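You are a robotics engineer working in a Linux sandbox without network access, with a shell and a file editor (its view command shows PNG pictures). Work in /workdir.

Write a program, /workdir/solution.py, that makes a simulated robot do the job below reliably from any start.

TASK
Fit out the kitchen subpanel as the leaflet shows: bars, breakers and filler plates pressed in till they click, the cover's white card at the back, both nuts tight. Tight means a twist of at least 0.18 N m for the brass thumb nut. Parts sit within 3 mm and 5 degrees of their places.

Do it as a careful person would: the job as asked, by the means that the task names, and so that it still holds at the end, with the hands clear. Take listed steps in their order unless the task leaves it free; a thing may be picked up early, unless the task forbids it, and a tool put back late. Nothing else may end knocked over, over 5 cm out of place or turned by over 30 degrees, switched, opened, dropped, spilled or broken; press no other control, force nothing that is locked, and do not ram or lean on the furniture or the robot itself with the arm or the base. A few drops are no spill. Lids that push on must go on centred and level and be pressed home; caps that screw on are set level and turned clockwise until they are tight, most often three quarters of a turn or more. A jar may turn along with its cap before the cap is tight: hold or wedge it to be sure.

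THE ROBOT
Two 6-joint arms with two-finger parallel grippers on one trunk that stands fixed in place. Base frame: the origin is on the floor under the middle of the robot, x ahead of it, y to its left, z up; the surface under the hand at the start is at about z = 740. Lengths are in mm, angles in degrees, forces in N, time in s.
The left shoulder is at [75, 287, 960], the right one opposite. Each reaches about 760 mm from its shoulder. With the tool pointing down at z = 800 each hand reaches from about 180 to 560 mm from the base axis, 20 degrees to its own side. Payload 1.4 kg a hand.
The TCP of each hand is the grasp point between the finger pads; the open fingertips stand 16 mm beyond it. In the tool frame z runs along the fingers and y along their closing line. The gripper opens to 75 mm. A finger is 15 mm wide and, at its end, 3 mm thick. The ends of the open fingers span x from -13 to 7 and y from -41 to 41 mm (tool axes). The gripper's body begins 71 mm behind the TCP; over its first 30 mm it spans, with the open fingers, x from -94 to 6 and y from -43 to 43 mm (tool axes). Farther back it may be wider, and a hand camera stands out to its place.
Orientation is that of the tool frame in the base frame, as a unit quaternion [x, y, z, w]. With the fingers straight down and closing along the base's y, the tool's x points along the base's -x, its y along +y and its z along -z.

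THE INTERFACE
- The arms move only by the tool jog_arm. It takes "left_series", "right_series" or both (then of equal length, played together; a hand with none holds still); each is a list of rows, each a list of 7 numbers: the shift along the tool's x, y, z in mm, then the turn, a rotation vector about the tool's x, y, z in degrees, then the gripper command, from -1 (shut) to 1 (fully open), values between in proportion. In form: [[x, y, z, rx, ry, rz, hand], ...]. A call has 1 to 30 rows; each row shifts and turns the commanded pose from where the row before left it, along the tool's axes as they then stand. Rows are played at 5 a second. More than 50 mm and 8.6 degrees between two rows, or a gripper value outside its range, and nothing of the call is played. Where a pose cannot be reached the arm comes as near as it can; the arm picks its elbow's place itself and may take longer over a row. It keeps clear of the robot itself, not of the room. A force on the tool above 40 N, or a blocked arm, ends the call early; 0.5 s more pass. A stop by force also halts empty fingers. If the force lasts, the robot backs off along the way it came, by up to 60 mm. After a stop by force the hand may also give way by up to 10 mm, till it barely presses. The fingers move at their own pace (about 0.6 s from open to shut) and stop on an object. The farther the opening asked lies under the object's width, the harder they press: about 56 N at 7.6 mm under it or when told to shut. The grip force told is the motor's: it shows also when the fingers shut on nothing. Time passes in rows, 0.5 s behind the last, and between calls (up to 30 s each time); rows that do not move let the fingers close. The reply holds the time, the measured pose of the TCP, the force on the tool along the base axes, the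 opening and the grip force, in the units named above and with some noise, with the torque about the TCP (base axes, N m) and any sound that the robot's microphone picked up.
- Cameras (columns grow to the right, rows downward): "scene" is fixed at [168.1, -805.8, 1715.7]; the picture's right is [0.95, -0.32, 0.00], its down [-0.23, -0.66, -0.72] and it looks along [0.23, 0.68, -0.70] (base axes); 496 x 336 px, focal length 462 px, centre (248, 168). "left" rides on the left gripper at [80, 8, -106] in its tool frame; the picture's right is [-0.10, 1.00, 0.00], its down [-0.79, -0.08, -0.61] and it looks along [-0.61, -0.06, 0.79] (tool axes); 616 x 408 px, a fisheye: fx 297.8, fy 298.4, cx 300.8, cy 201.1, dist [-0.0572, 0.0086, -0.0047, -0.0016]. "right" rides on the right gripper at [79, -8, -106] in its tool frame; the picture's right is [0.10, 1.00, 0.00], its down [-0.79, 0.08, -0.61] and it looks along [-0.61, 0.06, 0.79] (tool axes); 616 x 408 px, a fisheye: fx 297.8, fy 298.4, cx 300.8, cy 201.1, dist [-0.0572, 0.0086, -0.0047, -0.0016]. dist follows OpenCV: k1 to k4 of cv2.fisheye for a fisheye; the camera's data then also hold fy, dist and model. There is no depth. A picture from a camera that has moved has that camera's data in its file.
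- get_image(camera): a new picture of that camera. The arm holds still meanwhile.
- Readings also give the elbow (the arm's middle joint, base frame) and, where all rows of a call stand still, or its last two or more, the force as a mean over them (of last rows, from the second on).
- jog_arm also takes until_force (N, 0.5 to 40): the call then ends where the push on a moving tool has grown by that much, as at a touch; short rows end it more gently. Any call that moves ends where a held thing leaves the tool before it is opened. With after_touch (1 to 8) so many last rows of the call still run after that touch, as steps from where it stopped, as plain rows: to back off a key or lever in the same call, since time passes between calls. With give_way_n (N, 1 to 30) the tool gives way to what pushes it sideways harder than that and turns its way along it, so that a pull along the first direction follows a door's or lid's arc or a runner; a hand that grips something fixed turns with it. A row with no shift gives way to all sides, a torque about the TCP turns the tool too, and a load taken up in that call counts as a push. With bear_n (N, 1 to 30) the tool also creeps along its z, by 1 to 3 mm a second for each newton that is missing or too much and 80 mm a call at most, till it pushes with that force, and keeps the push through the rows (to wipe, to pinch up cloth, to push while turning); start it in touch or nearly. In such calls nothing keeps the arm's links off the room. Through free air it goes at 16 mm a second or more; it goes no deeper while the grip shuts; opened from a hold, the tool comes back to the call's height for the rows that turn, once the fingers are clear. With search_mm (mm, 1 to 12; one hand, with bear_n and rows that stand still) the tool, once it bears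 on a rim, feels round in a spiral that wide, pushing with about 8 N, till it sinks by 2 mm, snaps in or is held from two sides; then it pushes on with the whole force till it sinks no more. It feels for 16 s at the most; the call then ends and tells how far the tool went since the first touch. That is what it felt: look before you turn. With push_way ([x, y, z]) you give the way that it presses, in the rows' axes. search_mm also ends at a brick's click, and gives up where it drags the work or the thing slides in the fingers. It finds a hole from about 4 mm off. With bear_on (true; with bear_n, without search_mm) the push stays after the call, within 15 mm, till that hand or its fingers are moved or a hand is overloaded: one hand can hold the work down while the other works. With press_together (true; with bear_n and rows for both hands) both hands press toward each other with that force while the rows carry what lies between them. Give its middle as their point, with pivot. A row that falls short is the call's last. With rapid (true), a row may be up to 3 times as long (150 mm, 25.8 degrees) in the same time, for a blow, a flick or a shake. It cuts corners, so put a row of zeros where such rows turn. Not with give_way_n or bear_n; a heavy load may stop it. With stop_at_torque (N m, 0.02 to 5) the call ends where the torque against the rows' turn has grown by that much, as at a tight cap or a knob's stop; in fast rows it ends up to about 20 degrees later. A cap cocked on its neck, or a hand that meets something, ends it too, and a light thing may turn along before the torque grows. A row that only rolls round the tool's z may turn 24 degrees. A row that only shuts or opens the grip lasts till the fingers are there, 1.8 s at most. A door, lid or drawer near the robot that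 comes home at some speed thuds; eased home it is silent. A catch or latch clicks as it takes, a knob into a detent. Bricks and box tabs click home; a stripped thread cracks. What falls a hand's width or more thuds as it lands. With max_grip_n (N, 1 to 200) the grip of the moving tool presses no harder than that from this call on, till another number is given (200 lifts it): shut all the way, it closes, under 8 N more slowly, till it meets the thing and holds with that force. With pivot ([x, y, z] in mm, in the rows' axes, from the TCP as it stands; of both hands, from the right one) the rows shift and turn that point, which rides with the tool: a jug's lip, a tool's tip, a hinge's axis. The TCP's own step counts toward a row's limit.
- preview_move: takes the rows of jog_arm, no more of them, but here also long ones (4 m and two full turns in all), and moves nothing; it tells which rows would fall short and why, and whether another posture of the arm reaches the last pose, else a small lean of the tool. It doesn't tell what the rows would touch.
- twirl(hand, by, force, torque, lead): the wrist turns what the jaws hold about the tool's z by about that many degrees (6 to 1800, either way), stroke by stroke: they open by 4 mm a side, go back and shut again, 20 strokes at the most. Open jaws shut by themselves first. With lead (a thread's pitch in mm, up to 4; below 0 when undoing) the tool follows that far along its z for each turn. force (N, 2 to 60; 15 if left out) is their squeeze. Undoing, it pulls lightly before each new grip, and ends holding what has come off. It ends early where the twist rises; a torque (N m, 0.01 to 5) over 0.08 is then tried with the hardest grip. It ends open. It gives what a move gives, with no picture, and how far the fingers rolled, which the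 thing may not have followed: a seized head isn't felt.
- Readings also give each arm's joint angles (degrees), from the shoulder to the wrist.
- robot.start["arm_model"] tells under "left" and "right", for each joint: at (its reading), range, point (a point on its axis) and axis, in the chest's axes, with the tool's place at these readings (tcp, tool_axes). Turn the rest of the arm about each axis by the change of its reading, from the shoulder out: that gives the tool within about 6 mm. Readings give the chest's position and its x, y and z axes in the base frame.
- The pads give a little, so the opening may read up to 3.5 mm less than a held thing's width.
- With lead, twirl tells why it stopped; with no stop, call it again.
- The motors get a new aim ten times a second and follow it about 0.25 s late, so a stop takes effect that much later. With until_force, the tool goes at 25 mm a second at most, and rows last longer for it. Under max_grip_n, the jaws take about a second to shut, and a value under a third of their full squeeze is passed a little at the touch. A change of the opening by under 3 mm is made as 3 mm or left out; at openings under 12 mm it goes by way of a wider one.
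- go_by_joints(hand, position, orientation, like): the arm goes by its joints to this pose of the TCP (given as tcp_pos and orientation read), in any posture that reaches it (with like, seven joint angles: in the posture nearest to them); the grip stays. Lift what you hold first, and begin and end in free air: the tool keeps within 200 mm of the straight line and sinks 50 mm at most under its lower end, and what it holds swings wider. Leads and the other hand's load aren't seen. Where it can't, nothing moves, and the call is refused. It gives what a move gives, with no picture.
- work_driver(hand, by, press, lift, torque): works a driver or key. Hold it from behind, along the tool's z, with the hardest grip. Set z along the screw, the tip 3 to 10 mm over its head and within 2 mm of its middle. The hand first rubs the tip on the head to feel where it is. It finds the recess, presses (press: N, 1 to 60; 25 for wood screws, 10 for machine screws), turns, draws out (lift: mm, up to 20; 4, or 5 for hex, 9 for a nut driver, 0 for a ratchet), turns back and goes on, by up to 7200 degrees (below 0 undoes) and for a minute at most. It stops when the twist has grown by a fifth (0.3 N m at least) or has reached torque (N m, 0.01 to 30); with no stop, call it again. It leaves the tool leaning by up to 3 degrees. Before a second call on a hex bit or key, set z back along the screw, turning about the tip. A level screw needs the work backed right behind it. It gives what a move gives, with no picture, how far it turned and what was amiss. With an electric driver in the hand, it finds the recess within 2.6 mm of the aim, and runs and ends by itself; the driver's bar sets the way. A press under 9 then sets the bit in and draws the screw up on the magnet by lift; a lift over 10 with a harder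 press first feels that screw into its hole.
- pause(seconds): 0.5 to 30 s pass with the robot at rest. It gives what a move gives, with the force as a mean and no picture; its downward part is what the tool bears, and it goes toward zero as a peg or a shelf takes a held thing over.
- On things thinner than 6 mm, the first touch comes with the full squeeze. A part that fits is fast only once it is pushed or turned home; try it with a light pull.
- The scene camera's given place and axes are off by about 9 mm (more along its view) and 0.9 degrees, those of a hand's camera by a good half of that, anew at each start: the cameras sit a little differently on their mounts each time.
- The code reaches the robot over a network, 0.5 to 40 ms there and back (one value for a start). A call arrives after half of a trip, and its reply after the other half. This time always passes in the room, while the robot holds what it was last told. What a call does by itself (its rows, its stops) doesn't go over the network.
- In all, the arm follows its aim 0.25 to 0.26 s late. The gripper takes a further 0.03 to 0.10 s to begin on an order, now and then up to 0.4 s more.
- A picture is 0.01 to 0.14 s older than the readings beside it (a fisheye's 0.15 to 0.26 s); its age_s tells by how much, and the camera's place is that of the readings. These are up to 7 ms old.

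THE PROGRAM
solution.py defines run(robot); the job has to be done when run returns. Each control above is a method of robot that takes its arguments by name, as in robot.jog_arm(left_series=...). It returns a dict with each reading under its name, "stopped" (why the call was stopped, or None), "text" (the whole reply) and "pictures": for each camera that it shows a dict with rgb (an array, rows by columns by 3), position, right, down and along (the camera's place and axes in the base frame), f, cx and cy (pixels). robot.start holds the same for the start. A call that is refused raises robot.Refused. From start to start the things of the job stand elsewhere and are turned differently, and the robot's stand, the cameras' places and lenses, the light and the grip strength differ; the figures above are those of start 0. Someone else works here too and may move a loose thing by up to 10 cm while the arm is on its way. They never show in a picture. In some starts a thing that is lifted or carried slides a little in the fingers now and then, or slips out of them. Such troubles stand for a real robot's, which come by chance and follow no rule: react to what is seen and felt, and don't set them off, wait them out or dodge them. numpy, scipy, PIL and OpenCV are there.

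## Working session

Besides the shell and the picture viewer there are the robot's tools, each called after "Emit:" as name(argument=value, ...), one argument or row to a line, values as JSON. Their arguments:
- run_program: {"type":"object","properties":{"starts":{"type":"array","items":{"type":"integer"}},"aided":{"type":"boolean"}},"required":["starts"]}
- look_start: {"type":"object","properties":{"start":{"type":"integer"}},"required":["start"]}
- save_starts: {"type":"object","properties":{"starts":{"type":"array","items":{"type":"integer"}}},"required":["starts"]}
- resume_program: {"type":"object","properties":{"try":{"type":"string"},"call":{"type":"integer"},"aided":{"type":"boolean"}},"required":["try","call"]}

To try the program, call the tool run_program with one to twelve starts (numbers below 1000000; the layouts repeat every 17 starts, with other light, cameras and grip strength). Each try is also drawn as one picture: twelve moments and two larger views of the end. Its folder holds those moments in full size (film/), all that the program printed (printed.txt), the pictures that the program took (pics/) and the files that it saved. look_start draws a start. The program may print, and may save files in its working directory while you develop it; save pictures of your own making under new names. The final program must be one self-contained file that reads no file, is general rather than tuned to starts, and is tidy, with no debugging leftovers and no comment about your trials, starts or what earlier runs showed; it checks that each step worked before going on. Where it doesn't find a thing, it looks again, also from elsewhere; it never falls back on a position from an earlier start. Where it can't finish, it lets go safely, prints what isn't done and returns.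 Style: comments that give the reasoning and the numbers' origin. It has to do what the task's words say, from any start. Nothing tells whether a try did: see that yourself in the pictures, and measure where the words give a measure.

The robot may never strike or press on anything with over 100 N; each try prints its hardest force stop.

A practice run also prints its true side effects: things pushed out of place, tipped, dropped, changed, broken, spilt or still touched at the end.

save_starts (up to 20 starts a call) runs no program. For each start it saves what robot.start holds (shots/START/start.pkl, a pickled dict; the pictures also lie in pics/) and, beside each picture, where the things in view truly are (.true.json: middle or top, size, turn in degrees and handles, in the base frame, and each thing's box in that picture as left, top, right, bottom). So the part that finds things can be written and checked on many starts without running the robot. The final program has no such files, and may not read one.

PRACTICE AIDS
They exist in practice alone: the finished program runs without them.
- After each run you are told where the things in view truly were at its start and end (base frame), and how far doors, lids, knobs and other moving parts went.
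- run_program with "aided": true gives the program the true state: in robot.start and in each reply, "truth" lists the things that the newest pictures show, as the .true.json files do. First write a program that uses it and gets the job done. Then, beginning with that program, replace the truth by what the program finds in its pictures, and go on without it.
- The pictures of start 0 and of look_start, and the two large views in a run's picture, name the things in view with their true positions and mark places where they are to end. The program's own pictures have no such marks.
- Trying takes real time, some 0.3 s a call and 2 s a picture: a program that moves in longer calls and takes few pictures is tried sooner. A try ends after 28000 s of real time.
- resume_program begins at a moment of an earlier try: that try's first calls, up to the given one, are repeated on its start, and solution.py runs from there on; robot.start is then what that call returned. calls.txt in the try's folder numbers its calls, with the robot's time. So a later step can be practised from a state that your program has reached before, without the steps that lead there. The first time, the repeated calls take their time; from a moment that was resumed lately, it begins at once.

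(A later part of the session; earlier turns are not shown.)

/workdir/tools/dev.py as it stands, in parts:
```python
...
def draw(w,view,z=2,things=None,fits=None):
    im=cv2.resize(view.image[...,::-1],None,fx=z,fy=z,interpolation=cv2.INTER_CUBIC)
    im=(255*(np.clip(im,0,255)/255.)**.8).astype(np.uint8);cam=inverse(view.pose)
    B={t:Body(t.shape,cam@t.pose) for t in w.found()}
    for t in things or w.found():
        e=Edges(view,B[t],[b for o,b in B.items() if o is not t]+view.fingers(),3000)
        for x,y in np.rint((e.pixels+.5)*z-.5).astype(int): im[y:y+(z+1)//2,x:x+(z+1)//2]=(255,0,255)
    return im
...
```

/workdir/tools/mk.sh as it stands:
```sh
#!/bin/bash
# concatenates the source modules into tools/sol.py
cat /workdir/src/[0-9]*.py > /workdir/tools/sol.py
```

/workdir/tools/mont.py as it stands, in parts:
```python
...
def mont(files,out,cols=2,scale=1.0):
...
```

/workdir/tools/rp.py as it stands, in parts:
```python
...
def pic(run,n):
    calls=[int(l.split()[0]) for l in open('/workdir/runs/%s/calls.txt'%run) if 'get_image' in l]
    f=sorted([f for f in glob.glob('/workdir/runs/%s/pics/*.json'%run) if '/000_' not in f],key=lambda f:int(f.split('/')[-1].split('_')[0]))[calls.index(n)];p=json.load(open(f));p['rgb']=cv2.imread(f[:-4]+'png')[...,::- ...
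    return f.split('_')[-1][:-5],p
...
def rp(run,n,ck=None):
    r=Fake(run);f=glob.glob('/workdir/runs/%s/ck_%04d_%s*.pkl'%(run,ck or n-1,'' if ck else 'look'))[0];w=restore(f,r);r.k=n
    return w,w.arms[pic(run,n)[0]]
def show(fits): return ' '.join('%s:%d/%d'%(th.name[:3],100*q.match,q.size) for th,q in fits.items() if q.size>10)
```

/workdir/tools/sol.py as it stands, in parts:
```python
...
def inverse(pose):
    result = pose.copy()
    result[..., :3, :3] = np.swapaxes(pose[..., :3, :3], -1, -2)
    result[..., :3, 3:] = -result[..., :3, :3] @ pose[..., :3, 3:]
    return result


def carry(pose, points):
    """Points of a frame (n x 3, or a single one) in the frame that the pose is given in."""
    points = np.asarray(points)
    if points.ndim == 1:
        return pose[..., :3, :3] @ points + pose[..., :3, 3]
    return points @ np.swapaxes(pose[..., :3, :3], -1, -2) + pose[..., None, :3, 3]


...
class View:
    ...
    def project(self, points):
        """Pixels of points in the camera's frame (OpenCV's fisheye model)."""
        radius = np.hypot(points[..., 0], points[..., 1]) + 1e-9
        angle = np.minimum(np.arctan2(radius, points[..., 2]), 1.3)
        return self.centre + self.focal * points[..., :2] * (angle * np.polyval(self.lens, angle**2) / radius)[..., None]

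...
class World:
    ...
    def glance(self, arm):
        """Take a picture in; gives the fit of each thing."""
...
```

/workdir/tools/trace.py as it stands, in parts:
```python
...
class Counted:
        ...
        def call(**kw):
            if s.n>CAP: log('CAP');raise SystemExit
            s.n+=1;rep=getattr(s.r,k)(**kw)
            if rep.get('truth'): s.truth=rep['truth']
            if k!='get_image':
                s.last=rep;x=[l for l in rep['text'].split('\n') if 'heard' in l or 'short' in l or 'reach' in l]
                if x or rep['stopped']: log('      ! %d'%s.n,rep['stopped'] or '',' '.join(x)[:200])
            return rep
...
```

```bash
cd /workdir; cat tools/trace.py; ls runs | tail -12
```

```text
# ---- dev tracing, checkpoints
CAP=1250
class Counted:
    truth=None
    def __init__(s,robot): s.r,s.n,s.start,s.Refused,s.last,s.pics=robot,0,robot.start,robot.Refused,robot.start,0
    def __getattr__(s,k):
        if k.startswith('_') or k=='r': raise AttributeError(k)
        def call(**kw):
            if s.n>CAP: log('CAP');raise SystemExit
            s.n+=1;rep=getattr(s.r,k)(**kw)
            if rep.get('truth'): s.truth=rep['truth']
            if k!='get_image':
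                s.last=rep;x=[l for l in rep['text'].split('\n') if 'heard' in l or 'short' in l or 'reach' in l]
                if x or rep['stopped']: log('      ! %d'%s.n,rep['stopped'] or '',' '.join(x)[:200])
            return rep
        return call
def _ids():
    d={id(k):('KINDS[%r]'%n) for n,k in KINDS.items()};d.update({id(k.shape):('KINDS[%r].shape'%n) for n,k in KINDS.items()});return d
class _P(pickle.Pickler):
    def persistent_id(s,o):
        if isinstance(o,Counted): return 'robot'
        if isinstance(o,View): return 'None'
        if id(o) in s.ids: return s.ids[id(o)]
        if isinstance(o,type) and globals().get(o.__name__) is o and o.__module__==__name__: return o.__name__
def checkpoint(w,tag):
    with open('ck_%04d_%s.pkl'%(w.robot.n,tag.replace(' ','')),'wb') as f: p=_P(f);p.ids=_ids();p.dump(w)
def restore(path,robot):
    class U(pickle.Unpickler):
        def persistent_load(s,i): return robot if i=='robot' else eval(i)
    if robot: robot.n=int(path.split('ck_')[1].split('_')[0])
    return U(open(path,'rb')).load()
W=[None]
def stamp(): r=W[0].robot;return '[%d t%.0f c%.0f]'%(r.n,r.last['t'],time.process_time())
def wrap(cls,name,pre=None,post=None):
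    f=getattr(cls,name)
    def g(s,*a,**k):
        x=pre(s,*a,**k) if pre else None
        r=f(s,*a,**k)
        if post: post(s,x,r,*a,**k)
        return r
    setattr(cls,name,g)
def force(a): return np.array(a.robot.last[a.side+'_ft_force'])
PLACE=[None]
def post_look(w,x,f,arm,*a):
    s=' '.join('%s:%d/%d'%(th.name[:3],100*q.match,q.size) for th,q in f.items() if q.size>15 and (q.match<.5 or th is arm.held or th is w.enclosure))
    h=''
    if arm.held: h='hand'+str(s6(x[1]@arm.held.local@shift(*arm.held.shape.middle)))
    if arm.held and PLACE[0] is not None: h+=' rel'+str(s6(inverse(w.enclosure.pose@PLACE[0])@arm.held.pose,arm.held.shape.middle))+' F'+str(force(arm).round())
    tr=w.robot.truth
    if tr and arm.held and PLACE[0] is not None:
        tr=tr['things'] if isinstance(tr,dict) else tr
        e=[t for t in tr if tname(t['name'])=='enclosure'];c=[t for t in tr if tname(t['name'])==arm.held.name]
        if e and c:
            E=shift(*e[0]['centre'][:2],740)@turn(Z,e[0]['yaw']);c=min(c,key=lambda t:np.linalg.norm(t['centre']-arm.held.middle))
            h+=' TRUE'+str(carry(inverse(E),np.array(c['centre']))-carry(PLACE[0],arm.held.shape.middle))+' %s/%s'%((c['yaw']-e[0]['yaw']+90)%180-90,c['tilt'])
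    log('    look %d'%w.robot.n,arm.side[0],'d%.1f/%.1f'%gap(x[0],arm.pose),s[:100],h)
    if DRAW: cv2.imwrite('o%04d.jpg'%w.robot.n,draw(w,w.view))
    else: cv2.imwrite('o%04d.jpg'%w.robot.n,w.view.image[...,::-1])
DRAW=os.path.exists('/workdir/v/DRAW')
wrap(World,'look',lambda w,arm,*a:(arm.pose,arm.held and inverse(arm.held.local@shift(*arm.held.shape.middle)),checkpoint(w,'look')),post_look)
def where(t): return '%s %s yaw%.0f tilt%.0f'%(t.name,t.middle.round(),heading(t.pose[:3,0]),180-tl(t.pose)) if t.local is not None else t.name+' ?'
wrap(World,'choose',None,lambda w,x,r,th,*a:log('   choose',r,where(th)))
wrap(World,'follow',None,lambda w,x,r,th:r and log('    follow',th.name))
wrap(World,'reconsider',lambda w,th:th.pose,lambda w,x,r,th:(gap(x,th.pose)[0]>0.01 or th in w.lost) and log('    reconsider',th in w.lost,where(th),'by %.0f/%.0f'%gap(x,th.pose,th.shape.middle)))
wrap(Router,'first_hop',lambda r,*a:time.process_time(),lambda r,x,h,*a:log('  plan %.1fs'%(time.process_time()-x),where(r.thing),h and '%s fam%d tilt%.0f>%.0f skew%.0f %s'%(h.arm.side,h.family,tl(r.thing.pose@h.approach),tl(h.target@h.grasp),gap(h.grasp,h.approach)[1],'FINAL' if h.final else str(h.target[:3,3].round())+' up%.1f'%h.target[2,2])))
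wrap(Handler,'take',lambda w,th,h:log('  take',stamp()),lambda w,x,r,th,h:log('  took',r,'w%.1f/%.1f'%(h.arm.opening,h.width),r and s6(th.local@h.grasp,(0,0,10))))
wrap(Handler,'descend',None,lambda w,x,r,arm,tool,*a:log('    down',s6(inverse(tool(0))@arm.pose),force(arm).round()))
wrap(Handler,'set_down',lambda w,a,s:(log('  set_down',stamp()),a.held)[1],lambda w,x,r,a,s:log('  lies',where(x),s6(inverse(s)@x.pose,x.shape.middle)))
wrap(Handler,'recover',lambda w:w.lost-w.sought and (log(' RECOVER',stamp(),[t.name for t in w.lost]),checkpoint(w,'lost')))
wrap(Handler,'survey',lambda w:log(' SURVEY',stamp()),lambda w,x,r:log(' surveyed',stamp(),[t.name for t in w.lost],[(a.errors[:6],np.degrees(a.errors[BASE][3:5])) for a in w.arms.values()]))
wrap(Arm,'press',lambda a,f:a.pose,lambda a,x,r,f:log('    press',f,'moved',(a.pose-x)[:3,3],force(a).round(),a.clicked))
wrap(Arm,'doubt_more',lambda a:log('    RETAKE'))
wrap(Handler,'put_back',lambda w,a:log('  PUT BACK',stamp()))
_ins=Fitter.insert
def ins(w,arm,seat,place):
    log('  insert',stamp(),'tilt%.0f'%tl(w.enclosure.pose@place@inverse(arm.held.local)));checkpoint(w,'held');PLACE[0]=place
    try: return _ins(w,arm,seat,place)
    finally: PLACE[0]=None
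Fitter.insert=ins
wrap(Fitter,'install',lambda w,s,p:(log('INSTALL',s.name,stamp(),'%dMB'%(resource.getrusage(0).ru_maxrss/1024)),checkpoint(w,s.name)),lambda w,x,r,s,p:r or log('FAILED',s.name))
wrap(Fitter,'longest_stroke',lambda w,n:checkpoint(w,'turn'),lambda w,x,r,n:log('  stroke',r[0].side,len(r[1]),'tilt%.0f z%.1f'%(tl(r[1][0]),r[1][0][2,3]-COVER_TOP)))
_fol=Arm.follow
def fol(a,poses,*x,**k):
    r=_fol(a,poses,*x,**k)
    if 'stop_at_torque' in k:
        n=min(W[0].named('nut'),key=lambda t:np.linalg.norm(t.middle-a.pose[:3,3]))
        log('    turned',r,'h%.1f'%(n.local[2,3]-COVER_TOP),'left %.0f'%gap(a.pose,poses[-1])[1],'off',(a.pose-poses[-1])[:3,3],force(a).round(),'Tz%.2f'%a.robot.last[a.side+'_torque'][2],a.opening)
    return r
Arm.follow=fol
_si=Setback.__init__
def si(s,m): log(' SETBACK',stamp(),m);_si(s,m)
Setback.__init__=si
_run=run;_init=Fitter.__init__
def init(w,robot):
    if RESUME:
        old=restore(RESUME,robot);w.__dict__.update(old.__dict__)
    else: _init(w,robot)
    W[0]=w
Fitter.__init__=init
RESUME=None
def run(robot):
    try: _run(Counted(robot));log('END',stamp(),[(a.errors[:6],np.degrees(a.errors[BASE][3:5])) for a in W[0].arms.values()])
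    except Exception: log(traceback.format_exc());raise
025_start1
025_start5
026_start1
027_start0
027_start1
027_start2
027_start3
027_start4
027_start6
027_start7
027_start8
028_start0
```

```bash
cd /workdir; grep -v "^    look" runs/027_start2/log.txt | cut -c1-200 | head -150
```

```text
 SURVEY [0 t0 c1]
   choose False cover ?
   choose False cover ?
   choose False cover ?
   choose True leaflet [669. 166. 873.] yaw9 tilt0
   choose True red breaker [400. -29. 782.] yaw-89 tilt0
   choose True red breaker [ 290. -164.  783.] yaw-89 tilt0
   choose True blue breaker [205. -98. 753.] yaw-178 tilt100
   choose True blue breaker [ 291. -219.  783.] yaw-89 tilt1
   choose True green breaker [400. -82. 782.] yaw-89 tilt0
   choose True yellow breaker [ 401. -135.  783.] yaw-89 tilt0
   choose True black breaker [289. -40. 783.] yaw-89 tilt0
   choose True carrier [ 385. -128.  749.] yaw1 tilt0
   choose True neutral bar [475. -80. 760.] yaw91 tilt1
   choose True ground bar [ 517. -186.  760.] yaw-89 tilt0
   choose True filler [ 393. -233.  757.] yaw91 tilt0
   choose True filler [ 392. -183.  757.] yaw91 tilt0
   choose True nut [ 470. -222.  757.] yaw-98 tilt0
   choose True nut [514. -17. 757.] yaw-162 tilt0
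   choose True cover [372. 546. 753.] yaw75 tilt0
 surveyed [60 t143 c104] [] [(array([-0.6, -0.4, -0.2, -1.2, -0.5,  4.8]), array([-0. , -0.7])), (array([-0.3,  0.3, -0.7,  1.3, -1.1,  5.2]), array([-0.4, -0.3]))]
INSTALL neutral bar [60 t143 c104] 316MB
  plan 0.0s neutral bar [475. -79. 760.] yaw91 tilt1 right fam1 tilt20>20 skew0 FINAL
  take [60 t143 c104]
    down [ 0.7  0.8  1.  -0.2  0.   0. ] [-1. -0.  0.]
  took True w14.7/12.2 [-1.4  0.  -0.5  0.5  0.1  0.1]
  plan 0.0s neutral bar [472. -80. 854.] yaw91 tilt1 right fam-1 tilt19>20 skew0 FINAL
  insert [70 t159 c107] tilt20
    press 24 moved [ 1.  -0.2  1.3] [-0. -2. -0.] False
      ! 82 stopped in row 11 (right hand): the arm was blocked; the commanded pose is now the measured one 
    press 31 moved [-0.8 -0.1 -1.4] [-5. -5.  2.] False
    press 24 moved [1.5 1.7 0.1] [2. 3. 0.] False
      ! 96 stopped in row 12 (right hand): the arm was blocked; the commanded pose is now the measured one 
    press 31 moved [-0.3  0.1 -6.1] [-5. -6.  1.] False
    press 24 moved [-0.4  1.8  1.3] [ 5.  6. -0.] False
      ! 108 stopped in row 11 (right hand): the arm was blocked; the commanded pose is now the measured one 
    press 31 moved [-0.8 -0.8 -2.1] [-4. -4.  1.] False
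    press 24 moved [0.4 0.6 0.9] [1. 1. 1.] False
      ! 118 stopped in row 11 (right hand): the arm was blocked; the commanded pose is now the measured one 
    press 31 moved [-1.5  0.5 -1.4] [-4. -6.  1.] False
    press 0 moved [0.2 0.9 4.4] [-0. -1.  1.] False
    press 24 moved [0.5 1.  0.1] [1. 1. 1.] False
      ! 143 stopped in row 11 (right hand): the arm was blocked; the commanded pose is now the measured one 
    press 31 moved [-0.8 -0.3 -1.9] [-5. -5.  2.] False
 SETBACK [144 t255 c119] it doesn't go home
  plan 0.1s neutral bar [416. 150. 769.] yaw58 tilt4 right fam-1 tilt16>20 skew0 [488.  32. 740.] up1.0
  set_down [144 t255 c119]
    down [-1.2  0.6 -0.1 -0.2 -0.4  0.1] [-1. -2.  1.]
  lies neutral bar [489.  33. 752.] yaw5 tilt2 [ 1.6  0.8  0.8  0.2  2.4 -0.2]
  plan 0.0s neutral bar [489.  33. 752.] yaw5 tilt2 left fam0 tilt8>10 skew0 FINAL
  take [159 t273 c122]
    down [ 0.1 -0.1  0.1 -0.2  0.1 -0.2] [-2.  1. -0.]
  took True w15.1/15.8 [-0.3  0.   0.2  0.1 -0.5 -0. ]
  plan 0.0s neutral bar [488.  35. 855.] yaw5 tilt2 left fam-1 tilt7>9 skew0 FINAL
  insert [169 t291 c124] tilt9
    press 0 moved [-0.2  0.2  1.3] [-1.  1.  1.] False
    press 0 moved [0.7 0.9 0.8] [-1. -1.  0.] False
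    press 0 moved [-0.3  0.9  0.9] [-0.  0. -1.] False
    press 0 moved [-1.  -0.1  0.8] [ 1.  0. -1.] False
    press 0 moved [ 0.6 -0.1  0.7] [0. 1. 1.] False
    press 0 moved [0.  0.4 1.3] [ 0. -0. -1.] False
 SETBACK [219 t339 c132] it doesn't go home
  plan 0.1s neutral bar [420. 154. 781.] yaw59 tilt0 left fam-1 tilt9>9 skew0 [489. 112. 740.] up1.0
  set_down [219 t339 c132]
    down [ 0.2 -0.9 -1.9  0.2  0.1 -0.1] [ 1. -0.  3.]
  lies neutral bar [489. 110. 751.] yaw73 tilt1 [-2.  -0.8 -0.2 -0.1  0.6 -0.1]
  plan 0.0s neutral bar [489. 110. 751.] yaw73 tilt1 left fam0 tilt9>10 skew0 FINAL
  take [232 t354 c133]
    down [-0.1  0.4  0.2 -0.1 -0.2 -0.1] [-2. -0.  0.]
  took True w15.1/15.8 [-0.7 -0.1 -1.   0.1 -1.1  0.1]
  plan 0.0s neutral bar [487. 108. 855.] yaw73 tilt1 left fam-1 tilt10>9 skew0 FINAL
  insert [241 t364 c135] tilt9
      ! 254  heard: snap
    press 24 moved [ 0.  -0.3 -0.9] [-2.  1.  0.] True
INSTALL ground bar [258 t388 c138] 316MB
  plan 0.0s ground bar [ 517. -186.  760.] yaw-89 tilt1 right fam1 tilt20>20 skew0 FINAL
  take [258 t388 c139]
    down [ 0.2 -0.4 -0.1  0.   0.2 -0.1] [ 1. -0.  0.]
  took True w14.7/12.2 [-2.6  0.1  0.8  0.4  0.6 -0. ]
  plan 0.0s ground bar [ 514. -185.  854.] yaw-90 tilt2 right fam-1 tilt19>21 skew0 FINAL
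  insert [273 t412 c143] tilt21
      ! 289  heard: snap
    press 24 moved [0.5 0.2 0. ] [ 2.  6. -2.] True
INSTALL blue breaker [293 t437 c146] 316MB
  plan 1.5s blue breaker [205. -98. 753.] yaw180 tilt100 left fam2 tilt6>10 skew27 [521. 405. 749.] up0.0
  take [293 t437 c148]
    down [-0.2 -0.2  0.1 -0.2  0.1  0.1] [1. 0. 1.]
  took True w60.3/57.6 [  6.9   0.6   3.1 -10.1  -5.1  13.5]
  plan 0.1s blue breaker [200. -95. 856.] yaw-177 tilt100 left fam-1 tilt7>17 skew0 [299. 524. 751.] up0.0
  set_down [304 t460 c151]
    down [ 1.  -0.5 -1.5 -0.1  0.1 -0.1] [-1. -0.  2.]
  lies blue breaker [286. 493. 749.] yaw110 tilt90 [-1.6  1.  -0.2 -0.2  0.   0. ]
  plan 0.0s blue breaker [286. 493. 749.] yaw110 tilt90 left fam0 tilt50>40 skew0 FINAL
  take [316 t478 c153]
    down [-0.4  0.4  0.3 -0.2 -0.1 -0.2] [-1.  0.  0.]
  took True w41.4/41.8 [-0.3 -0.3  0.6 -0.3 -0.   0.1]
  plan 0.0s blue breaker [280. 490. 850.] yaw23 tilt89 left fam-1 tilt49>40 skew0 FINAL
  insert [327 t492 c155] tilt40
      ! 337  heard: snap
    press 24 moved [ 0.1  0.5 -0.8] [-1.  3. -2.] True
INSTALL green breaker [341 t514 c157] 697MB
  plan 0.0s green breaker [400. -82. 782.] yaw-89 tilt0 left fam0 tilt20>20 skew0 FINAL
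  take [341 t514 c158]
    down [-0.2 -0.9  0.4  0.2 -0.1 -0.3] [-1. -0.  0.]
      ! 349 stopped in row 5 (left hand): the held thing left the tool; the commanded pose is now the measured one 
 SETBACK [349 t527 c159] the green breaker slipped out of the fingers
 RECOVER [350 t528 c159] ['green breaker']
   choose True green breaker [ 394. -101.  770.] yaw-90 tilt69
   choose True yellow breaker [ 402. -161.  768.] yaw-90 tilt78
   choose True filler [ 394. -181.  760.] yaw-88 tilt16
  plan 0.1s green breaker [ 394. -101.  770.] yaw-90 tilt69 right fam0 tilt39>30 skew0 [ 501. -134.  749.] up1.0
  take [357 t544 c165]
    down [-0.2 -0.1 -0.5  0.2  0.   0.1] [-2.  0.  1.]
  took True w41.4/41.8 [-0.9  0.   0.3 -0.1  0.5 -0.4]
  plan 0.1s green breaker [ 390. -103.  861.] yaw-92 tilt68 right fam-1 tilt38>30 skew0 [471. -81. 748.] up1.0
  set_down [366 t559 c168]
    down [ 1.1 -1.  -1.9  0.   0.1  0.1] [1. 1. 3.]
  lies green breaker [472. -81. 783.] yaw-57 tilt0 [ 0.8  0.9  0.6  0.4  0.3 -0. ]
  plan 0.0s green breaker [472. -81. 783.] yaw-57 tilt0 right fam0 tilt20>20 skew0 FINAL
  take [378 t575 c169]
    down [-0.4 -0.5  0.3 -0.1 -0.1 -0.1] [0. 1. 0.]
  took True w41.4/41.8 [-1.  -0.   0.4  0.   0.7  0. ]
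  plan 0.0s green breaker [471. -81. 878.] yaw-57 tilt1 right fam-1 tilt20>20 skew0 FINAL
  insert [387 t587 c172] tilt20
      ! 399  heard: snap
    press 24 moved [-0.3  1.8  0. ] [ 3.  5. -4.] True
INSTALL blue breaker [403 t608 c176] 697MB
  plan 0.0s blue breaker [ 290. -219.  782.] yaw-89 tilt1 left fam0 tilt31>30 skew0 FINAL
  take [403 t608 c176]
    down [ 0.3  0.2  0.3  0.2 -0.1  0.2] [ 1. -1.  0.]
      ! 412 stopped in row 5 (left hand): the held thing left the tool; the commanded pose is now the measured one 
 SETBACK [412 t628 c177] the blue breaker slipped out of the fingers
 RECOVER [413 t629 c177] ['blue breaker']
   choose True blue breaker [ 288. -257.  757.] yaw91 tilt110
   choose False filler [ 393. -183.  758.] yaw-89 tilt10
   choose False filler [ 393. -183.  758.] yaw-89 tilt10
   choose False filler [ 393. -183.  758.] yaw-89 tilt10
   choose False filler [ 393. -183.  758.] yaw-89 tilt10
   choose False filler [ 393. -183.  758.] yaw-89 tilt10
   choose False filler [ 393. -183.  758.] yaw-89 tilt10
 SURVEY [426 t660 c185]
   choose True filler [ 380. -169.  753.] yaw-176 tilt141
 surveyed [456 t721 c191] [] [(array([-0.5, -0. , -0.1, -1.2, -0.5,  4.9]), array([-0.2, -0.7])), (array([-0.4, -0.2,  0.1,  1.3, -1.2,  5.1]), array([-0.3, -0.3]))]
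  plan 0.1s blue breaker [ 288. -258.  757.] yaw90 tilt110 right fam0 tilt20>0 skew0 [ 471. -113.  758.] up0.0
  take [456 t721 c191]
 SETBACK [460 t732 c192] the blue breaker isn't where it was
 RECOVER [460 t732 c192] ['blue breaker']
   choose True blue breaker [ 237. -318.  749.] yaw-155 tilt90
  plan 0.1s blue breaker [ 237. -318.  749.] yaw-155 tilt90 right fam0 tilt30>60 skew0 [251.  46. 740.] up1.0
  take [467 t744 c195]
```

```bash
cd /workdir; sed -n '/insert \[70 /,/INSTALL ground/p' runs/027_start2/log.txt | cut -c1-230 | head -120
```

```text
  insert [70 t159 c107] tilt20
    look 72 r d1.2/0.2 enc:67/245 neu:46/98 hand[-0.8  0.2  0.5  0.1  0.6  0.3] rel[ -3.2   0.7 116.4  -0.2  -0.4   0.6] F[-1. -2. -2.] TRUE[  3.7  -0.4 116. ] 0.0/1
    look 74 r d0.9/0.2 enc:64/214 neu:41/102 hand[ 0.6 -0.2  1.1 -0.  -1.9 -0.3] rel[ 2.  -1.4 26.3 -0.2 -1.6 -0.3] F[-0.  0. -0.] TRUE[-0.9  1.6 26. ] 0.0/0
    look 76 r d0.8/0.1 enc:63/218 neu:38/102 hand[ 0.3  0.  -0.1 -0.1 -0.1  0. ] rel[-0.6 -1.2 20.6 -0.3 -0.4 -0.3] F[-0. -1. -0.] TRUE[ 1.8  0.9 20. ] 0.0/1
    look 78 r d0.6/0.1 enc:64/215 neu:36/100 hand[-0.1  0.  -1.5  0.   1.4 -0. ] rel[ 0.7 -0.8 14.1 -0.1  1.6 -0.1] F[-3. -3. -0.] TRUE[ 0.9  0.4 15. ] 0.0/2
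    look 80 r d0.7/0.0 enc:64/199 neu:28/88 hand[ 0.  0. -0.  0.  0.  0.] rel[ 1.2 -0.4  1.4 -0.2 -0.2 -0. ] F[-2. -2.  3.] TRUE[ 0.1 -0.1  4. ] 0.0/2
    press 24 moved [ 1.  -0.2  1.3] [-0. -2. -0.] False
      ! 82 stopped in row 11 (right hand): the arm was blocked; the commanded pose is now the measured one 
    press 31 moved [-0.8 -0.1 -1.4] [-5. -5.  2.] False
    look 85 r d1.3/0.2 enc:65/213 neu:30/94 hand[ 0.  0. -0.  0.  0.  0.] rel[-1.4  0.6  6.5 -0.1  0.4  0.2] F[1. 2. 1.] TRUE[ 2.8 -0.9  8. ] 0.0/1
    look 88 r d0.6/0.2 enc:65/232 neu:41/102 hand[-0.1 -0.   2.1 -0.1 -1.8  0. ] rel[ 1.   0.3 27.8  0.2 -2.1  0.1] F[-0. -0.  0.] TRUE[ 0.1 -0.1 27. ] 0.0/1
    look 90 r d1.6/0.2 enc:66/220 neu:38/102 hand[-0.1 -0.   0.1  0.2 -0.1 -0. ] rel[ 1.7 -0.9 25.   0.2 -0.7 -0.2] F[-5. -6. -0.] TRUE[-0.4  0.7 24. ] 0.0/1
    look 92 r d0.9/0.1 enc:67/241 neu:37/102 hand[ 0.1  0.  -2.2 -0.1  1.9 -0. ] rel[ 0.1 -1.  18.8  0.1  1.8 -0.2] F[-1. -2. -0.] TRUE[ 0.9  0.4 20. ] 0.0/2
    look 94 r d0.6/0.1 enc:66/218 neu:31/88 hand[ 0.  0. -0.  0.  0.  0.] rel[-1.6 -0.7  6.4 -0.1  0.4 -0.2] F[2. 1. 5.] TRUE[3.2 0.5 8. ] 0.0/1
    press 24 moved [1.5 1.7 0.1] [2. 3. 0.] False
      ! 96 stopped in row 12 (right hand): the arm was blocked; the commanded pose is now the measured one 
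    press 31 moved [-0.3  0.1 -6.1] [-5. -6.  1.] False
    look 100 r d1.4/0.3 enc:63/224 neu:39/95 hand[0.3 0.7 0.2 0.1 0.2 0.9] rel[-0.9  2.7 22.5  0.3  0.1  1.3] F[ 2.  2. -1.] TRUE[ 2.4 -2.2 25. ] 1.0/2
    look 102 r d0.6/0.2 enc:64/224 neu:36/98 hand[-0.3 -0.7 -0.2 -0.1 -0.2 -0.9] rel[-0.2  1.4 20.8  0.4 -0.6 -0.5] F[ 2.  1. -0.] TRUE[ 1.1 -1.9 24. ] 0.0/3
    look 104 r d0.7/0.1 enc:64/211 neu:37/96 hand[ 0.  0. -0.  0.  0.  0.] rel[-1.  -1.2 20.6 -0.3 -0.4 -0.3] F[ 0. -1. -0.] TRUE[ 2.7  1.4 24. ] 0.0/2
    look 106 r d0.6/0.1 enc:64/201 neu:28/84 hand[ 0.  0. -0.  0.  0.  0.] rel[ 1.1 -0.8  0.8 -0.1 -0.3 -0.2] F[-2. -2.  2.] TRUE[ 0.1 -0.1  4. ] 0.0/2
    press 24 moved [-0.4  1.8  1.3] [ 5.  6. -0.] False
      ! 108 stopped in row 11 (right hand): the arm was blocked; the commanded pose is now the measured one 
    press 31 moved [-0.8 -0.8 -2.1] [-4. -4.  1.] False
    look 112 r d0.6/0.2 enc:63/217 neu:41/97 hand[0.3 0.7 0.4 0.2 0.2 0.8] rel[ 1.8  1.2 24.7  0.2 -0.1  1. ] F[-0.  1.  0.] TRUE[-0.8 -0.6 27. ] 0.0/2
    look 114 r d0.5/0.2 enc:63/217 neu:37/98 hand[-0.3 -0.7 -0.4 -0.2 -0.2 -0.8] rel[ 2.4 -0.1 20.5  0.1 -0.5 -0.7] F[-0.  1.  0.] TRUE[-1.3  0.2 24. ] 0.0/2
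    look 116 r d1.0/0.2 enc:63/206 neu:27/86 hand[ 0.  0. -0.  0.  0.  0.] rel[ 1.  -0.9  0.4  0.  -0.  -0.4] F[-1. -1.  2.] TRUE[-0.4  0.7  3. ] 0.0/2
    press 24 moved [0.4 0.6 0.9] [1. 1. 1.] False
      ! 118 stopped in row 11 (right hand): the arm was blocked; the commanded pose is now the measured one 
    press 31 moved [-1.5  0.5 -1.4] [-4. -6.  1.] False
    look 121 r d1.5/0.2 enc:65/212 neu:29/86 hand[ 0.  0. -0.  0.  0.  0.] rel[-3.9 -0.6  5.3  0.   0.9  0. ] F[2. 2. 0.] TRUE[4.5 0.1 9. ] 0.0/1
    look 124 r d0.8/0.1 enc:66/230 neu:43/98 hand[0.3 0.7 0.6 0.2 0.4 0.8] rel[ 3.9 -1.6 30.2 -0.  -0.4  0.8] F[-1. -1. -0.] TRUE[-2.3  2.  33. ] 0.0/2
    look 126 r d1.0/0.1 enc:65/216 neu:33/90 hand[-0.3 -0.7 -0.6 -0.2 -0.4 -0.8] rel[-4.7 -1.2 12.3  0.1  0.5 -0.7] F[ 3.  1. -1.] TRUE[ 5.4  0.6 15. ] 0.0/1
    look 129 r d0.7/0.1 enc:67/219 neu:40/96 hand[0.5 0.6 0.5 0.2 0.4 0.8] rel[-1.5 -0.7 22.2  0.2  0.7  0.8] F[-0. -0.  0.] TRUE[ 2.7  1.4 25. ] 0.0/1
    look 131 r d0.7/0.2 enc:67/214 neu:33/94 hand[-0.5 -0.6 -0.5 -0.2 -0.4 -0.8] rel[-1.1 -1.5 13.9  0.1 -0.3 -0.4] F[ 0.  0. -1.] TRUE[ 2.7  1.4 17. ] 0.0/2
    look 133 r d0.8/0.2 enc:65/204 neu:32/91 hand[ 0.  0. -0.  0.  0.  0.] rel[ 3.1 -2.3  7.  -0.1 -1.  -0.4] F[-2. -3.  3.] TRUE[-2.3  2.  10. ] 0.0/2
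    press 0 moved [0.2 0.9 4.4] [-0. -1.  1.] False
    look 137 r d1.7/0.3 enc:64/215 neu:40/97 hand[ 0.5  0.4  1.8  0.3 -0.8  0.5] rel[ 1.5 -0.9 26.9  0.2 -1.3  0.1] F[ 0.  0. -2.] TRUE[ 0.4  1.2 28. ] 0.0/1
    look 139 r d0.5/0.1 enc:63/228 neu:40/97 hand[-0.1 -0.   0.1  0.  -0.  -0. ] rel[ 1.3  1.3 26.7  0.1 -0.8  0.3] F[ 0. -1.  0.] TRUE[ 0.6 -1.  27. ] 0.0/1
    look 141 r d0.9/0.1 enc:66/213 neu:33/94 hand[-0.4 -0.4 -1.8 -0.3  0.8 -0.5] rel[ 1.5  0.8  5.1 -0.2  0.6 -0.6] F[0. 1. 6.] TRUE[-0.3 -1.5  8. ] 0.0/1
    press 24 moved [0.5 1.  0.1] [1. 1. 1.] False
      ! 143 stopped in row 11 (right hand): the arm was blocked; the commanded pose is now the measured one 
    press 31 moved [-0.8 -0.3 -1.9] [-5. -5.  2.] False
 SETBACK [144 t255 c119] it doesn't go home
  plan 0.1s neutral bar [416. 150. 769.] yaw58 tilt4 right fam-1 tilt16>20 skew0 [488.  32. 740.] up1.0
  set_down [144 t255 c119]
    look 147 r d1.0/0.3 enc:75/252 neu:51/90 hand[0.8 0.1 1.3 0.  0.8 0. ]
    look 149 r d1.6/0.2 enc:67/259 neu:55/99 gro:49/102 hand[ 0.   0.1  0.1 -0.2 -0.1  0.1]
    look 151 r d2.0/0.2 car:44/100 enc:67/289 neu:48/98 gro:41/82 hand[-0.   0.   0.2  0.1 -0.2 -0. ]
    down [-1.2  0.6 -0.1 -0.2 -0.4  0.1] [-1. -2.  1.]
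    look 159 r d1.0/0.1 enc:75/265 neu:44/110 
  lies neutral bar [489.  33. 752.] yaw5 tilt2 [ 1.6  0.8  0.8  0.2  2.4 -0.2]
  plan 0.0s neutral bar [489.  33. 752.] yaw5 tilt2 left fam0 tilt8>10 skew0 FINAL
  take [159 t273 c122]
    look 162 l d1.3/0.2 enc:81/240 
    look 164 l d1.3/0.2 enc:79/258 
    down [ 0.1 -0.1  0.1 -0.2  0.1 -0.2] [-2.  1. -0.]
    look 169 l d2.7/0.4 enc:79/247 neu:52/89 hand[ 0.3  0.1 -0.  -0.1 -0.4  0. ]
  took True w15.1/15.8 [-0.3  0.   0.2  0.1 -0.5 -0. ]
  plan 0.0s neutral bar [488.  35. 855.] yaw5 tilt2 left fam-1 tilt7>9 skew0 FINAL
  insert [169 t291 c124] tilt9
    look 171 l d1.2/0.3 enc:78/221 neu:59/97 hand[ 0.   0.1 -0.1 -0.3  0.1 -0.4] rel[ -3.7  -0.4 108.1  -0.6   0.4  -0.8] F[ 1. -0.  0.] TRUE[  7.6   0.8 107. ] -1.0/1
    look 173 l d1.0/0.2 enc:74/204 neu:57/98 hand[-0.   0.2 -0.   0.1 -0.1  0.2] rel[ 0.6 -1.  31.6 -0.5 -0.   0.3] F[-1. -0. -0.] TRUE[ 3.2  0.5 31. ] 0.0/1
    look 175 l d0.8/0.1 enc:73/225 neu:51/92 hand[ 0.1 -0.4  0.1  0.2  0.1  0.2] rel[ 0.3  1.3 19.9  0.6  0.2  0.4] F[-1.  1.  0.] TRUE[ 3.3 -1.7 19. ] 0.0/2
    look 177 l d0.9/0.1 enc:74/220 neu:50/92 hand[ 0.1  0.1 -0.   0.1  0.  -0.2] rel[ 1.1 -0.7 16.  -0.2 -0.  -0.1] F[-0. -0. -0.] TRUE[ 3.2  0.5 15. ] 0.0/2
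    look 179 l d0.6/0.1 enc:75/219 neu:51/95 hand[-0.2  0.3 -0.3 -0.2  0.1  0.2] rel[ 1.5 -1.1  9.8 -0.5  0.  -0. ] F[-3.  2.  8.] TRUE[2.7 1.4 9. ] 0.0/1
    press 0 moved [-0.2  0.2  1.3] [-1.  1.  1.] False
    look 183 l d1.9/0.3 enc:74/229 neu:52/92 hand[ 0.1 -0.3  0.3  0.   0.1 -0.1] rel[-0.3 -1.6 24.  -0.1  0.  -0.1] F[ 2. -1. -1.] TRUE[ 4.4  2.4 23. ] 0.0/2
    look 185 l d0.3/0.1 enc:73/224 neu:49/91 hand[ 0.1  0.  -0.1  0.1  0.  -0. ] rel[-0.6 -0.9 21.  -0.2  0.  -0.2] F[ 0.  0. -1.] TRUE[ 4.  1. 20.] 0.0/2
    look 187 l d1.1/0.2 enc:74/210 neu:50/91 hand[ 0.1  0.2  0.8  0.3 -1.   0.2] rel[-0.5 -1.4 10.9  0.1 -1.  -0.5] F[-2.  0.  9.] TRUE[4. 1. 9.] -1.0/1
    press 0 moved [0.7 0.9 0.8] [-1. -1.  0.] False
    look 191 l d1.7/0.2 enc:72/226 neu:49/92 hand[-0.  -0.2 -1.2 -0.3  1.4 -0.1] rel[-2.  -0.9 20.7 -0.5  1.1 -0.3] F[ 1.  0. -0.] TRUE[ 5.4  0.6 20. ] 0.0/1
    look 193 l d0.8/0.2 enc:74/227 neu:47/91 hand[ 0.3  0.2  0.5 -0.2 -1.1  0.4] rel[-0.2 -2.9  9.7 -0.9 -0.4  0.3] F[1. 0. 8.] TRUE[3.9 3.2 8. ] 0.0/0
    press 0 moved [-0.3  0.9  0.9] [-0.  0. -1.] False
    look 197 l d1.2/0.2 enc:72/225 neu:54/93 hand[ 0.1 -0.1 -0.   0.2  0.1 -0.3] rel[-0.3 -1.9 25.3 -0.2 -0.1 -0.6] F[-2.  0.  0.] TRUE[ 4.4  2.4 24. ] -1.0/0
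    look 199 l d0.4/0.0 enc:74/223 neu:48/95 hand[-0.3  0.2  0.1 -0.   0.1 -0.1] rel[ 1.1  0.5 19.8  0.1  0.1 -0. ] F[-1. -1. -0.] TRUE[ 2.8 -0.9 18. ] 0.0/0
    look 201 l d0.7/0.0 enc:74/214 neu:47/92 hand[ 0.1 -0.1  0.2 -0.  -0.3  0.4] rel[ 1.1 -0.8  9.5 -0.1 -0.1  0.3] F[-3.  2.  9.] TRUE[3.2 0.5 8. ] 0.0/0
    press 0 moved [-1.  -0.1  0.8] [ 1.  0. -1.] False
    look 205 l d1.1/0.2 enc:73/231 neu:51/97 hand[-0.2  0.2 -0.  -0.2  0.4 -0.3] rel[ 1.1 -2.5 24.9 -0.7  0.   0. ] F[-0.  1.  0.] TRUE[ 3.   2.7 23. ] 0.0/0
    look 207 l d0.5/0.1 enc:72/233 neu:47/93 hand[-0.  -0.2  0.1  0.3  0.  -0.2] rel[ 0.5 -1.1 21.7  0.2  0.3 -0.2] F[-0.  0. -0.] TRUE[ 3.2  0.5 20. ] 0.0/0
    look 209 l d0.9/0.2 enc:72/209 neu:47/91 hand[ 0.1  0.1  0.2  0.1 -0.4  0.2] rel[ 0.1 -1.9  9.7  0.1 -0.2 -0.2] F[-2.  1.  9.] TRUE[3.5 1.9 8. ] 0.0/0
    press 0 moved [ 0.6 -0.1  0.7] [0. 1. 1.] False
    look 213 l d1.1/0.2 enc:73/227 neu:47/92 hand[-0.1 -0.1  0.  -0.1  0.  -0.1] rel[-0.8  0.3 20.6  0.2 -0.  -0.4] F[ 1. -0. -0.] TRUE[ 4.5  0.1 19. ] 0.0/0
    look 215 l d1.0/0.2 enc:74/217 neu:50/91 hand[ 0.2 -0.1 -0.2 -0.2  0.2  0.2] rel[-0.8  0.8 17.5 -0.8  0.1  0.1] F[ 0. -0. -1.] TRUE[ 5.  -0.7 16. ] 0.0/0
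    look 217 l d0.5/0.0 enc:75/231 neu:47/92 hand[ 0.1  0.1  0.1  0.2 -0.1  0.1] rel[-0.4 -0.8  9.5 -0.3 -0.  -0.1] F[-3.  1.  8.] TRUE[4. 1. 8.] 0.0/0
    press 0 moved [0.  0.4 1.3] [ 0. -0. -1.] False
 SETBACK [219 t339 c132] it doesn't go home
  plan 0.1s neutral bar [420. 154. 781.] yaw59 tilt0 left fam-1 tilt9>9 skew0 [489. 112. 740.] up1.0
  set_down [219 t339 c132]
    look 222 l d1.1/0.2 enc:75/226 neu:54/96 hand[-0.2  0.1 -0.2 -0.5 -0.  -0.5]
    look 224 l d0.3/0.1 enc:77/234 neu:58/96 hand[ 0.2 -0.2 -1.5  0.3  1.3  0.3]
    down [ 0.2 -0.9 -1.9  0.2  0.1 -0.1] [ 1. -0.  3.]
    look 232 l d0.5/0.0 enc:77/225 
  lies neutral bar [489. 110. 751.] yaw73 tilt1 [-2.  -0.8 -0.2 -0.1  0.6 -0.1]
  plan 0.0s neutral bar [489. 110. 751.] yaw73 tilt1 left fam0 tilt9>10 skew0 FINAL
  take [232 t354 c133]
    look 234 l d0.5/0.1 enc:81/260 
    look 236 l d0.9/0.1 enc:72/257 
    down [-0.1  0.4  0.2 -0.1 -0.2 -0.1] [-2. -0.  0.]
    look 241 l d1.1/0.3 enc:80/231 neu:65/110 hand[ 0.7 -0.1  1.  -0.1 -1.3 -0.2]
  took True w15.1/15.8 [-0.7 -0.1 -1.   0.1 -1.1  0.1]
  plan 0.0s neutral bar [487. 108. 855.] yaw73 tilt1 left fam-1 tilt10>9 skew0 FINAL
  insert [241 t364 c135] tilt9
    look 243 l d1.4/0.3 enc:81/215 neu:52/111 hand[-0.   0.1  0.  -0.  -0.2  0.1] rel[ -0.8  -0.9 108.5   0.1  -0.1   0.2] F[ 1. -1. -0.] TRUE[ -0.8  -0.6 107. ] 0.0/1
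    look 245 l d1.1/0.2 enc:81/218 neu:52/110 hand[-0.  -0.1  0.   0.4 -0.3  0. ] rel[-0.4  0.8 29.7  1.  -0.3  0. ] F[-1. -0. -0.] TRUE[-0.4  0.7 28. ] 0.0/1
    look 247 l d1.2/0.2 enc:82/213 neu:53/110 hand[ 0.1  0.  -0.1 -0.2  0.1 -0. ] rel[-0.  -1.6 18.4 -0.6 -0.  -0.1] F[ 0. -0.  0.] TRUE[-0.3 -1.5 17. ] 0.0/1
    look 249 l d0.8/0.2 enc:81/223 neu:51/111 hand[ 0.  -0.  -0.  -0.1 -0.  -0. ] rel[-0.1  1.6 14.8  0.2 -0.1 -0.1] F[-0. -0.  0.] TRUE[-0.1  2.1 14. ] 0.0/1
    look 251 l d0.9/0.1 enc:82/220 neu:51/111 hand[ 0.   0.  -0.1 -0.  -0.1  0.1] rel[ 0.  -0.3 11.  -0.1  0.1  0.1] F[-0. -0. -0.] TRUE[ 0.1 -0.1 10. ] 0.0/2
    look 253 l d1.1/0.1 enc:81/249 neu:52/111 hand[ 0.   0.   0.1 -0.  -0.2 -0. ] rel[ 0.5  0.6  3.2 -0.1 -0.2  0.1] F[-4.  1.  5.] TRUE[0.9 0.4 2. ] 0.0/1
      ! 254  heard: snap
    press 24 moved [ 0.  -0.3 -0.9] [-2.  1.  0.] True
    look 258 l d1.2/0.1 enc:81/228 
INSTALL ground bar [258 t388 c138] 316MB
```

```bash
cd /workdir; cat tools/rp.py tools/t41.py tools/mont.py; cat tools/dev.py | head -80
```

```text
# replay helpers: rp(run, call) -> world before that look, with a robot that returns that picture
import glob,pickle,os,sys,json
os.system('/workdir/tools/mk.sh');exec(open('/workdir/tools/sol.py').read());exec(open('/workdir/tools/dev.py').read())
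_t=open('/workdir/tools/trace.py').read();exec(_t[:_t.index('W=[None]')])
log=print
def pic(run,n):
    calls=[int(l.split()[0]) for l in open('/workdir/runs/%s/calls.txt'%run) if 'get_image' in l]
    f=sorted([f for f in glob.glob('/workdir/runs/%s/pics/*.json'%run) if '/000_' not in f],key=lambda f:int(f.split('/')[-1].split('_')[0]))[calls.index(n)];p=json.load(open(f));p['rgb']=cv2.imread(f[:-4]+'png')[...,::-1].copy()
    return f.split('_')[-1][:-5],p
class Fake:
    def __init__(s,run): s.run,s.n=run,0
    def get_image(s,camera): 
        side,p=pic(s.run,s.k);return {'pictures':{side:p}}
def rp(run,n,ck=None):
    r=Fake(run);f=glob.glob('/workdir/runs/%s/ck_%04d_%s*.pkl'%(run,ck or n-1,'' if ck else 'look'))[0];w=restore(f,r);r.k=n
    return w,w.arms[pic(run,n)[0]]
def show(fits): return ' '.join('%s:%d/%d'%(th.name[:3],100*q.match,q.size) for th,q in fits.items() if q.size>10)
exec(open('rp.py').read())
run=sys.argv[1];ims=[]
for n in map(int,sys.argv[2:]):
    w,a=rp(run,n);p0=a.pose.copy();e0=a.errors.copy()
    v=a.picture();w.robot.k=n
    print(n,'q',a.angles,'age',pic(run,n)[1].get('age_s'),'viewgap',gap(v.read,a.read),'doubt',np.diag(w.belief.doubt(w.enclosure.twist_rows(v.pose[:3,3])-a.twist_rows(v.pose[:3,3])))**.5*[1,1,1,57,57,57])
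    ims.append(draw(w,v,1))
    w.take_bearings(v);print('  bearings',(a.pose-p0)[:3,3],gap(p0,a.pose))
    f=w.take_in(v);print('  take_in',(a.pose-p0)[:3,3],gap(p0,a.pose),show(f),a.errors[:6]-e0[:6])
    ims.append(draw(w,v,1))
from mont import mont
mont(ims,'../v/a.png',2,1.5)
import sys,cv2,numpy as np
def mont(files,out,cols=2,scale=1.0):
    ims=[cv2.imread(f) if isinstance(f,str) else f for f in files]
    ims=[cv2.resize(i,None,fx=scale,fy=scale,interpolation=cv2.INTER_CUBIC) for i in ims]
    h=max(i.shape[0] for i in ims);w=max(i.shape[1] for i in ims)
    rows=(len(ims)+cols-1)//cols
    M=np.zeros((rows*h,cols*w,3),np.uint8)
    for k,i in enumerate(ims):
        r,c=divmod(k,cols);M[r*h:r*h+i.shape[0],c*w:c*w+i.shape[1]]=i
    cv2.imwrite(out,M)
if __name__=='__main__':
    mont(sys.argv[4:],sys.argv[1],int(sys.argv[2]),float(sys.argv[3]))
import sys,os,pickle,time,traceback,resource
sys.path.insert(0,'/workdir/tools')
np.set_printoptions(precision=1,suppress=True,linewidth=190)
TN={'subpanel enclosure':'enclosure','subpanel cover':'cover','breaker carrier':'carrier','black double breaker':'black breaker','white neutral bar':'neutral bar','green ground bar':'ground bar','white filler plate':'filler','brass thumb nut':'nut'}
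def tname(n): return TN.get(n,n.replace(' single',''))
_log=None
def log(*a):
    global _log
    if _log is None: _log=open('log.txt','a')
    print(*a,file=_log,flush=True)
def draw(w,view,z=2,things=None,fits=None):
    im=cv2.resize(view.image[...,::-1],None,fx=z,fy=z,interpolation=cv2.INTER_CUBIC)
    im=(255*(np.clip(im,0,255)/255.)**.8).astype(np.uint8);cam=inverse(view.pose)
    B={t:Body(t.shape,cam@t.pose) for t in w.found()}
    for t in things or w.found():
        e=Edges(view,B[t],[b for o,b in B.items() if o is not t]+view.fingers(),3000)
        for x,y in np.rint((e.pixels+.5)*z-.5).astype(int): im[y:y+(z+1)//2,x:x+(z+1)//2]=(255,0,255)
    return im
def s6(T,about=(0,0,0)):
    d=step_of(T,np.array(about,float));d[3:]*=57.3;return d
def tl(T): return np.degrees(np.arccos(np.clip(-T[2,2],-1,1)))
```

```bash
cd /workdir/tools; cat > t44.py <<'E'
# t44.py run call... : crop round held thing, raw and overlay after glance
exec(open('rp.py').read())
run=sys.argv[1];ims=[]
for n in map(int,sys.argv[2:]):
    w,a=rp(run,n);f=w.glance(a);v=w.view;print(n,show(f))
    th=a.held;px=v.project(carry(inverse(v.pose)@th.pose,th.shape.corners));lo=np.maximum(px.min(0)-14,0).astype(int);hi=(px.max(0)+14).astype(int)
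    z=max(2,min(6,int(800/(hi-lo).max())))
    raw=(255*(np.clip(cv2.resize(pic(run,n)[1]['rgb'][...,::-1].astype(np.float32),None,fx=z,fy=z,interpolation=cv2.INTER_CUBIC),0,255)/255.)**.8).astype(np.uint8)
    o=draw(w,v,z)
    ims+=[i[lo[1]*z:hi[1]*z,lo[0]*z:hi[0]*z] for i in (raw,o)]
from mont import mont
mont(ims,'../v/a.png',2,1)
E
python3 t44.py 027_start2 78 179 251
```

```text
78 car:73/25 enc:64/215 lea:98/186 neu:36/100 cov:80/35
179 enc:75/219 car:60/49 lea:99/135 neu:51/95 cov:93/100 nut:82/19
251 lea:99/22 enc:82/220 car:79/102 neu:51/111 gro:75/36 nut:79/47
```

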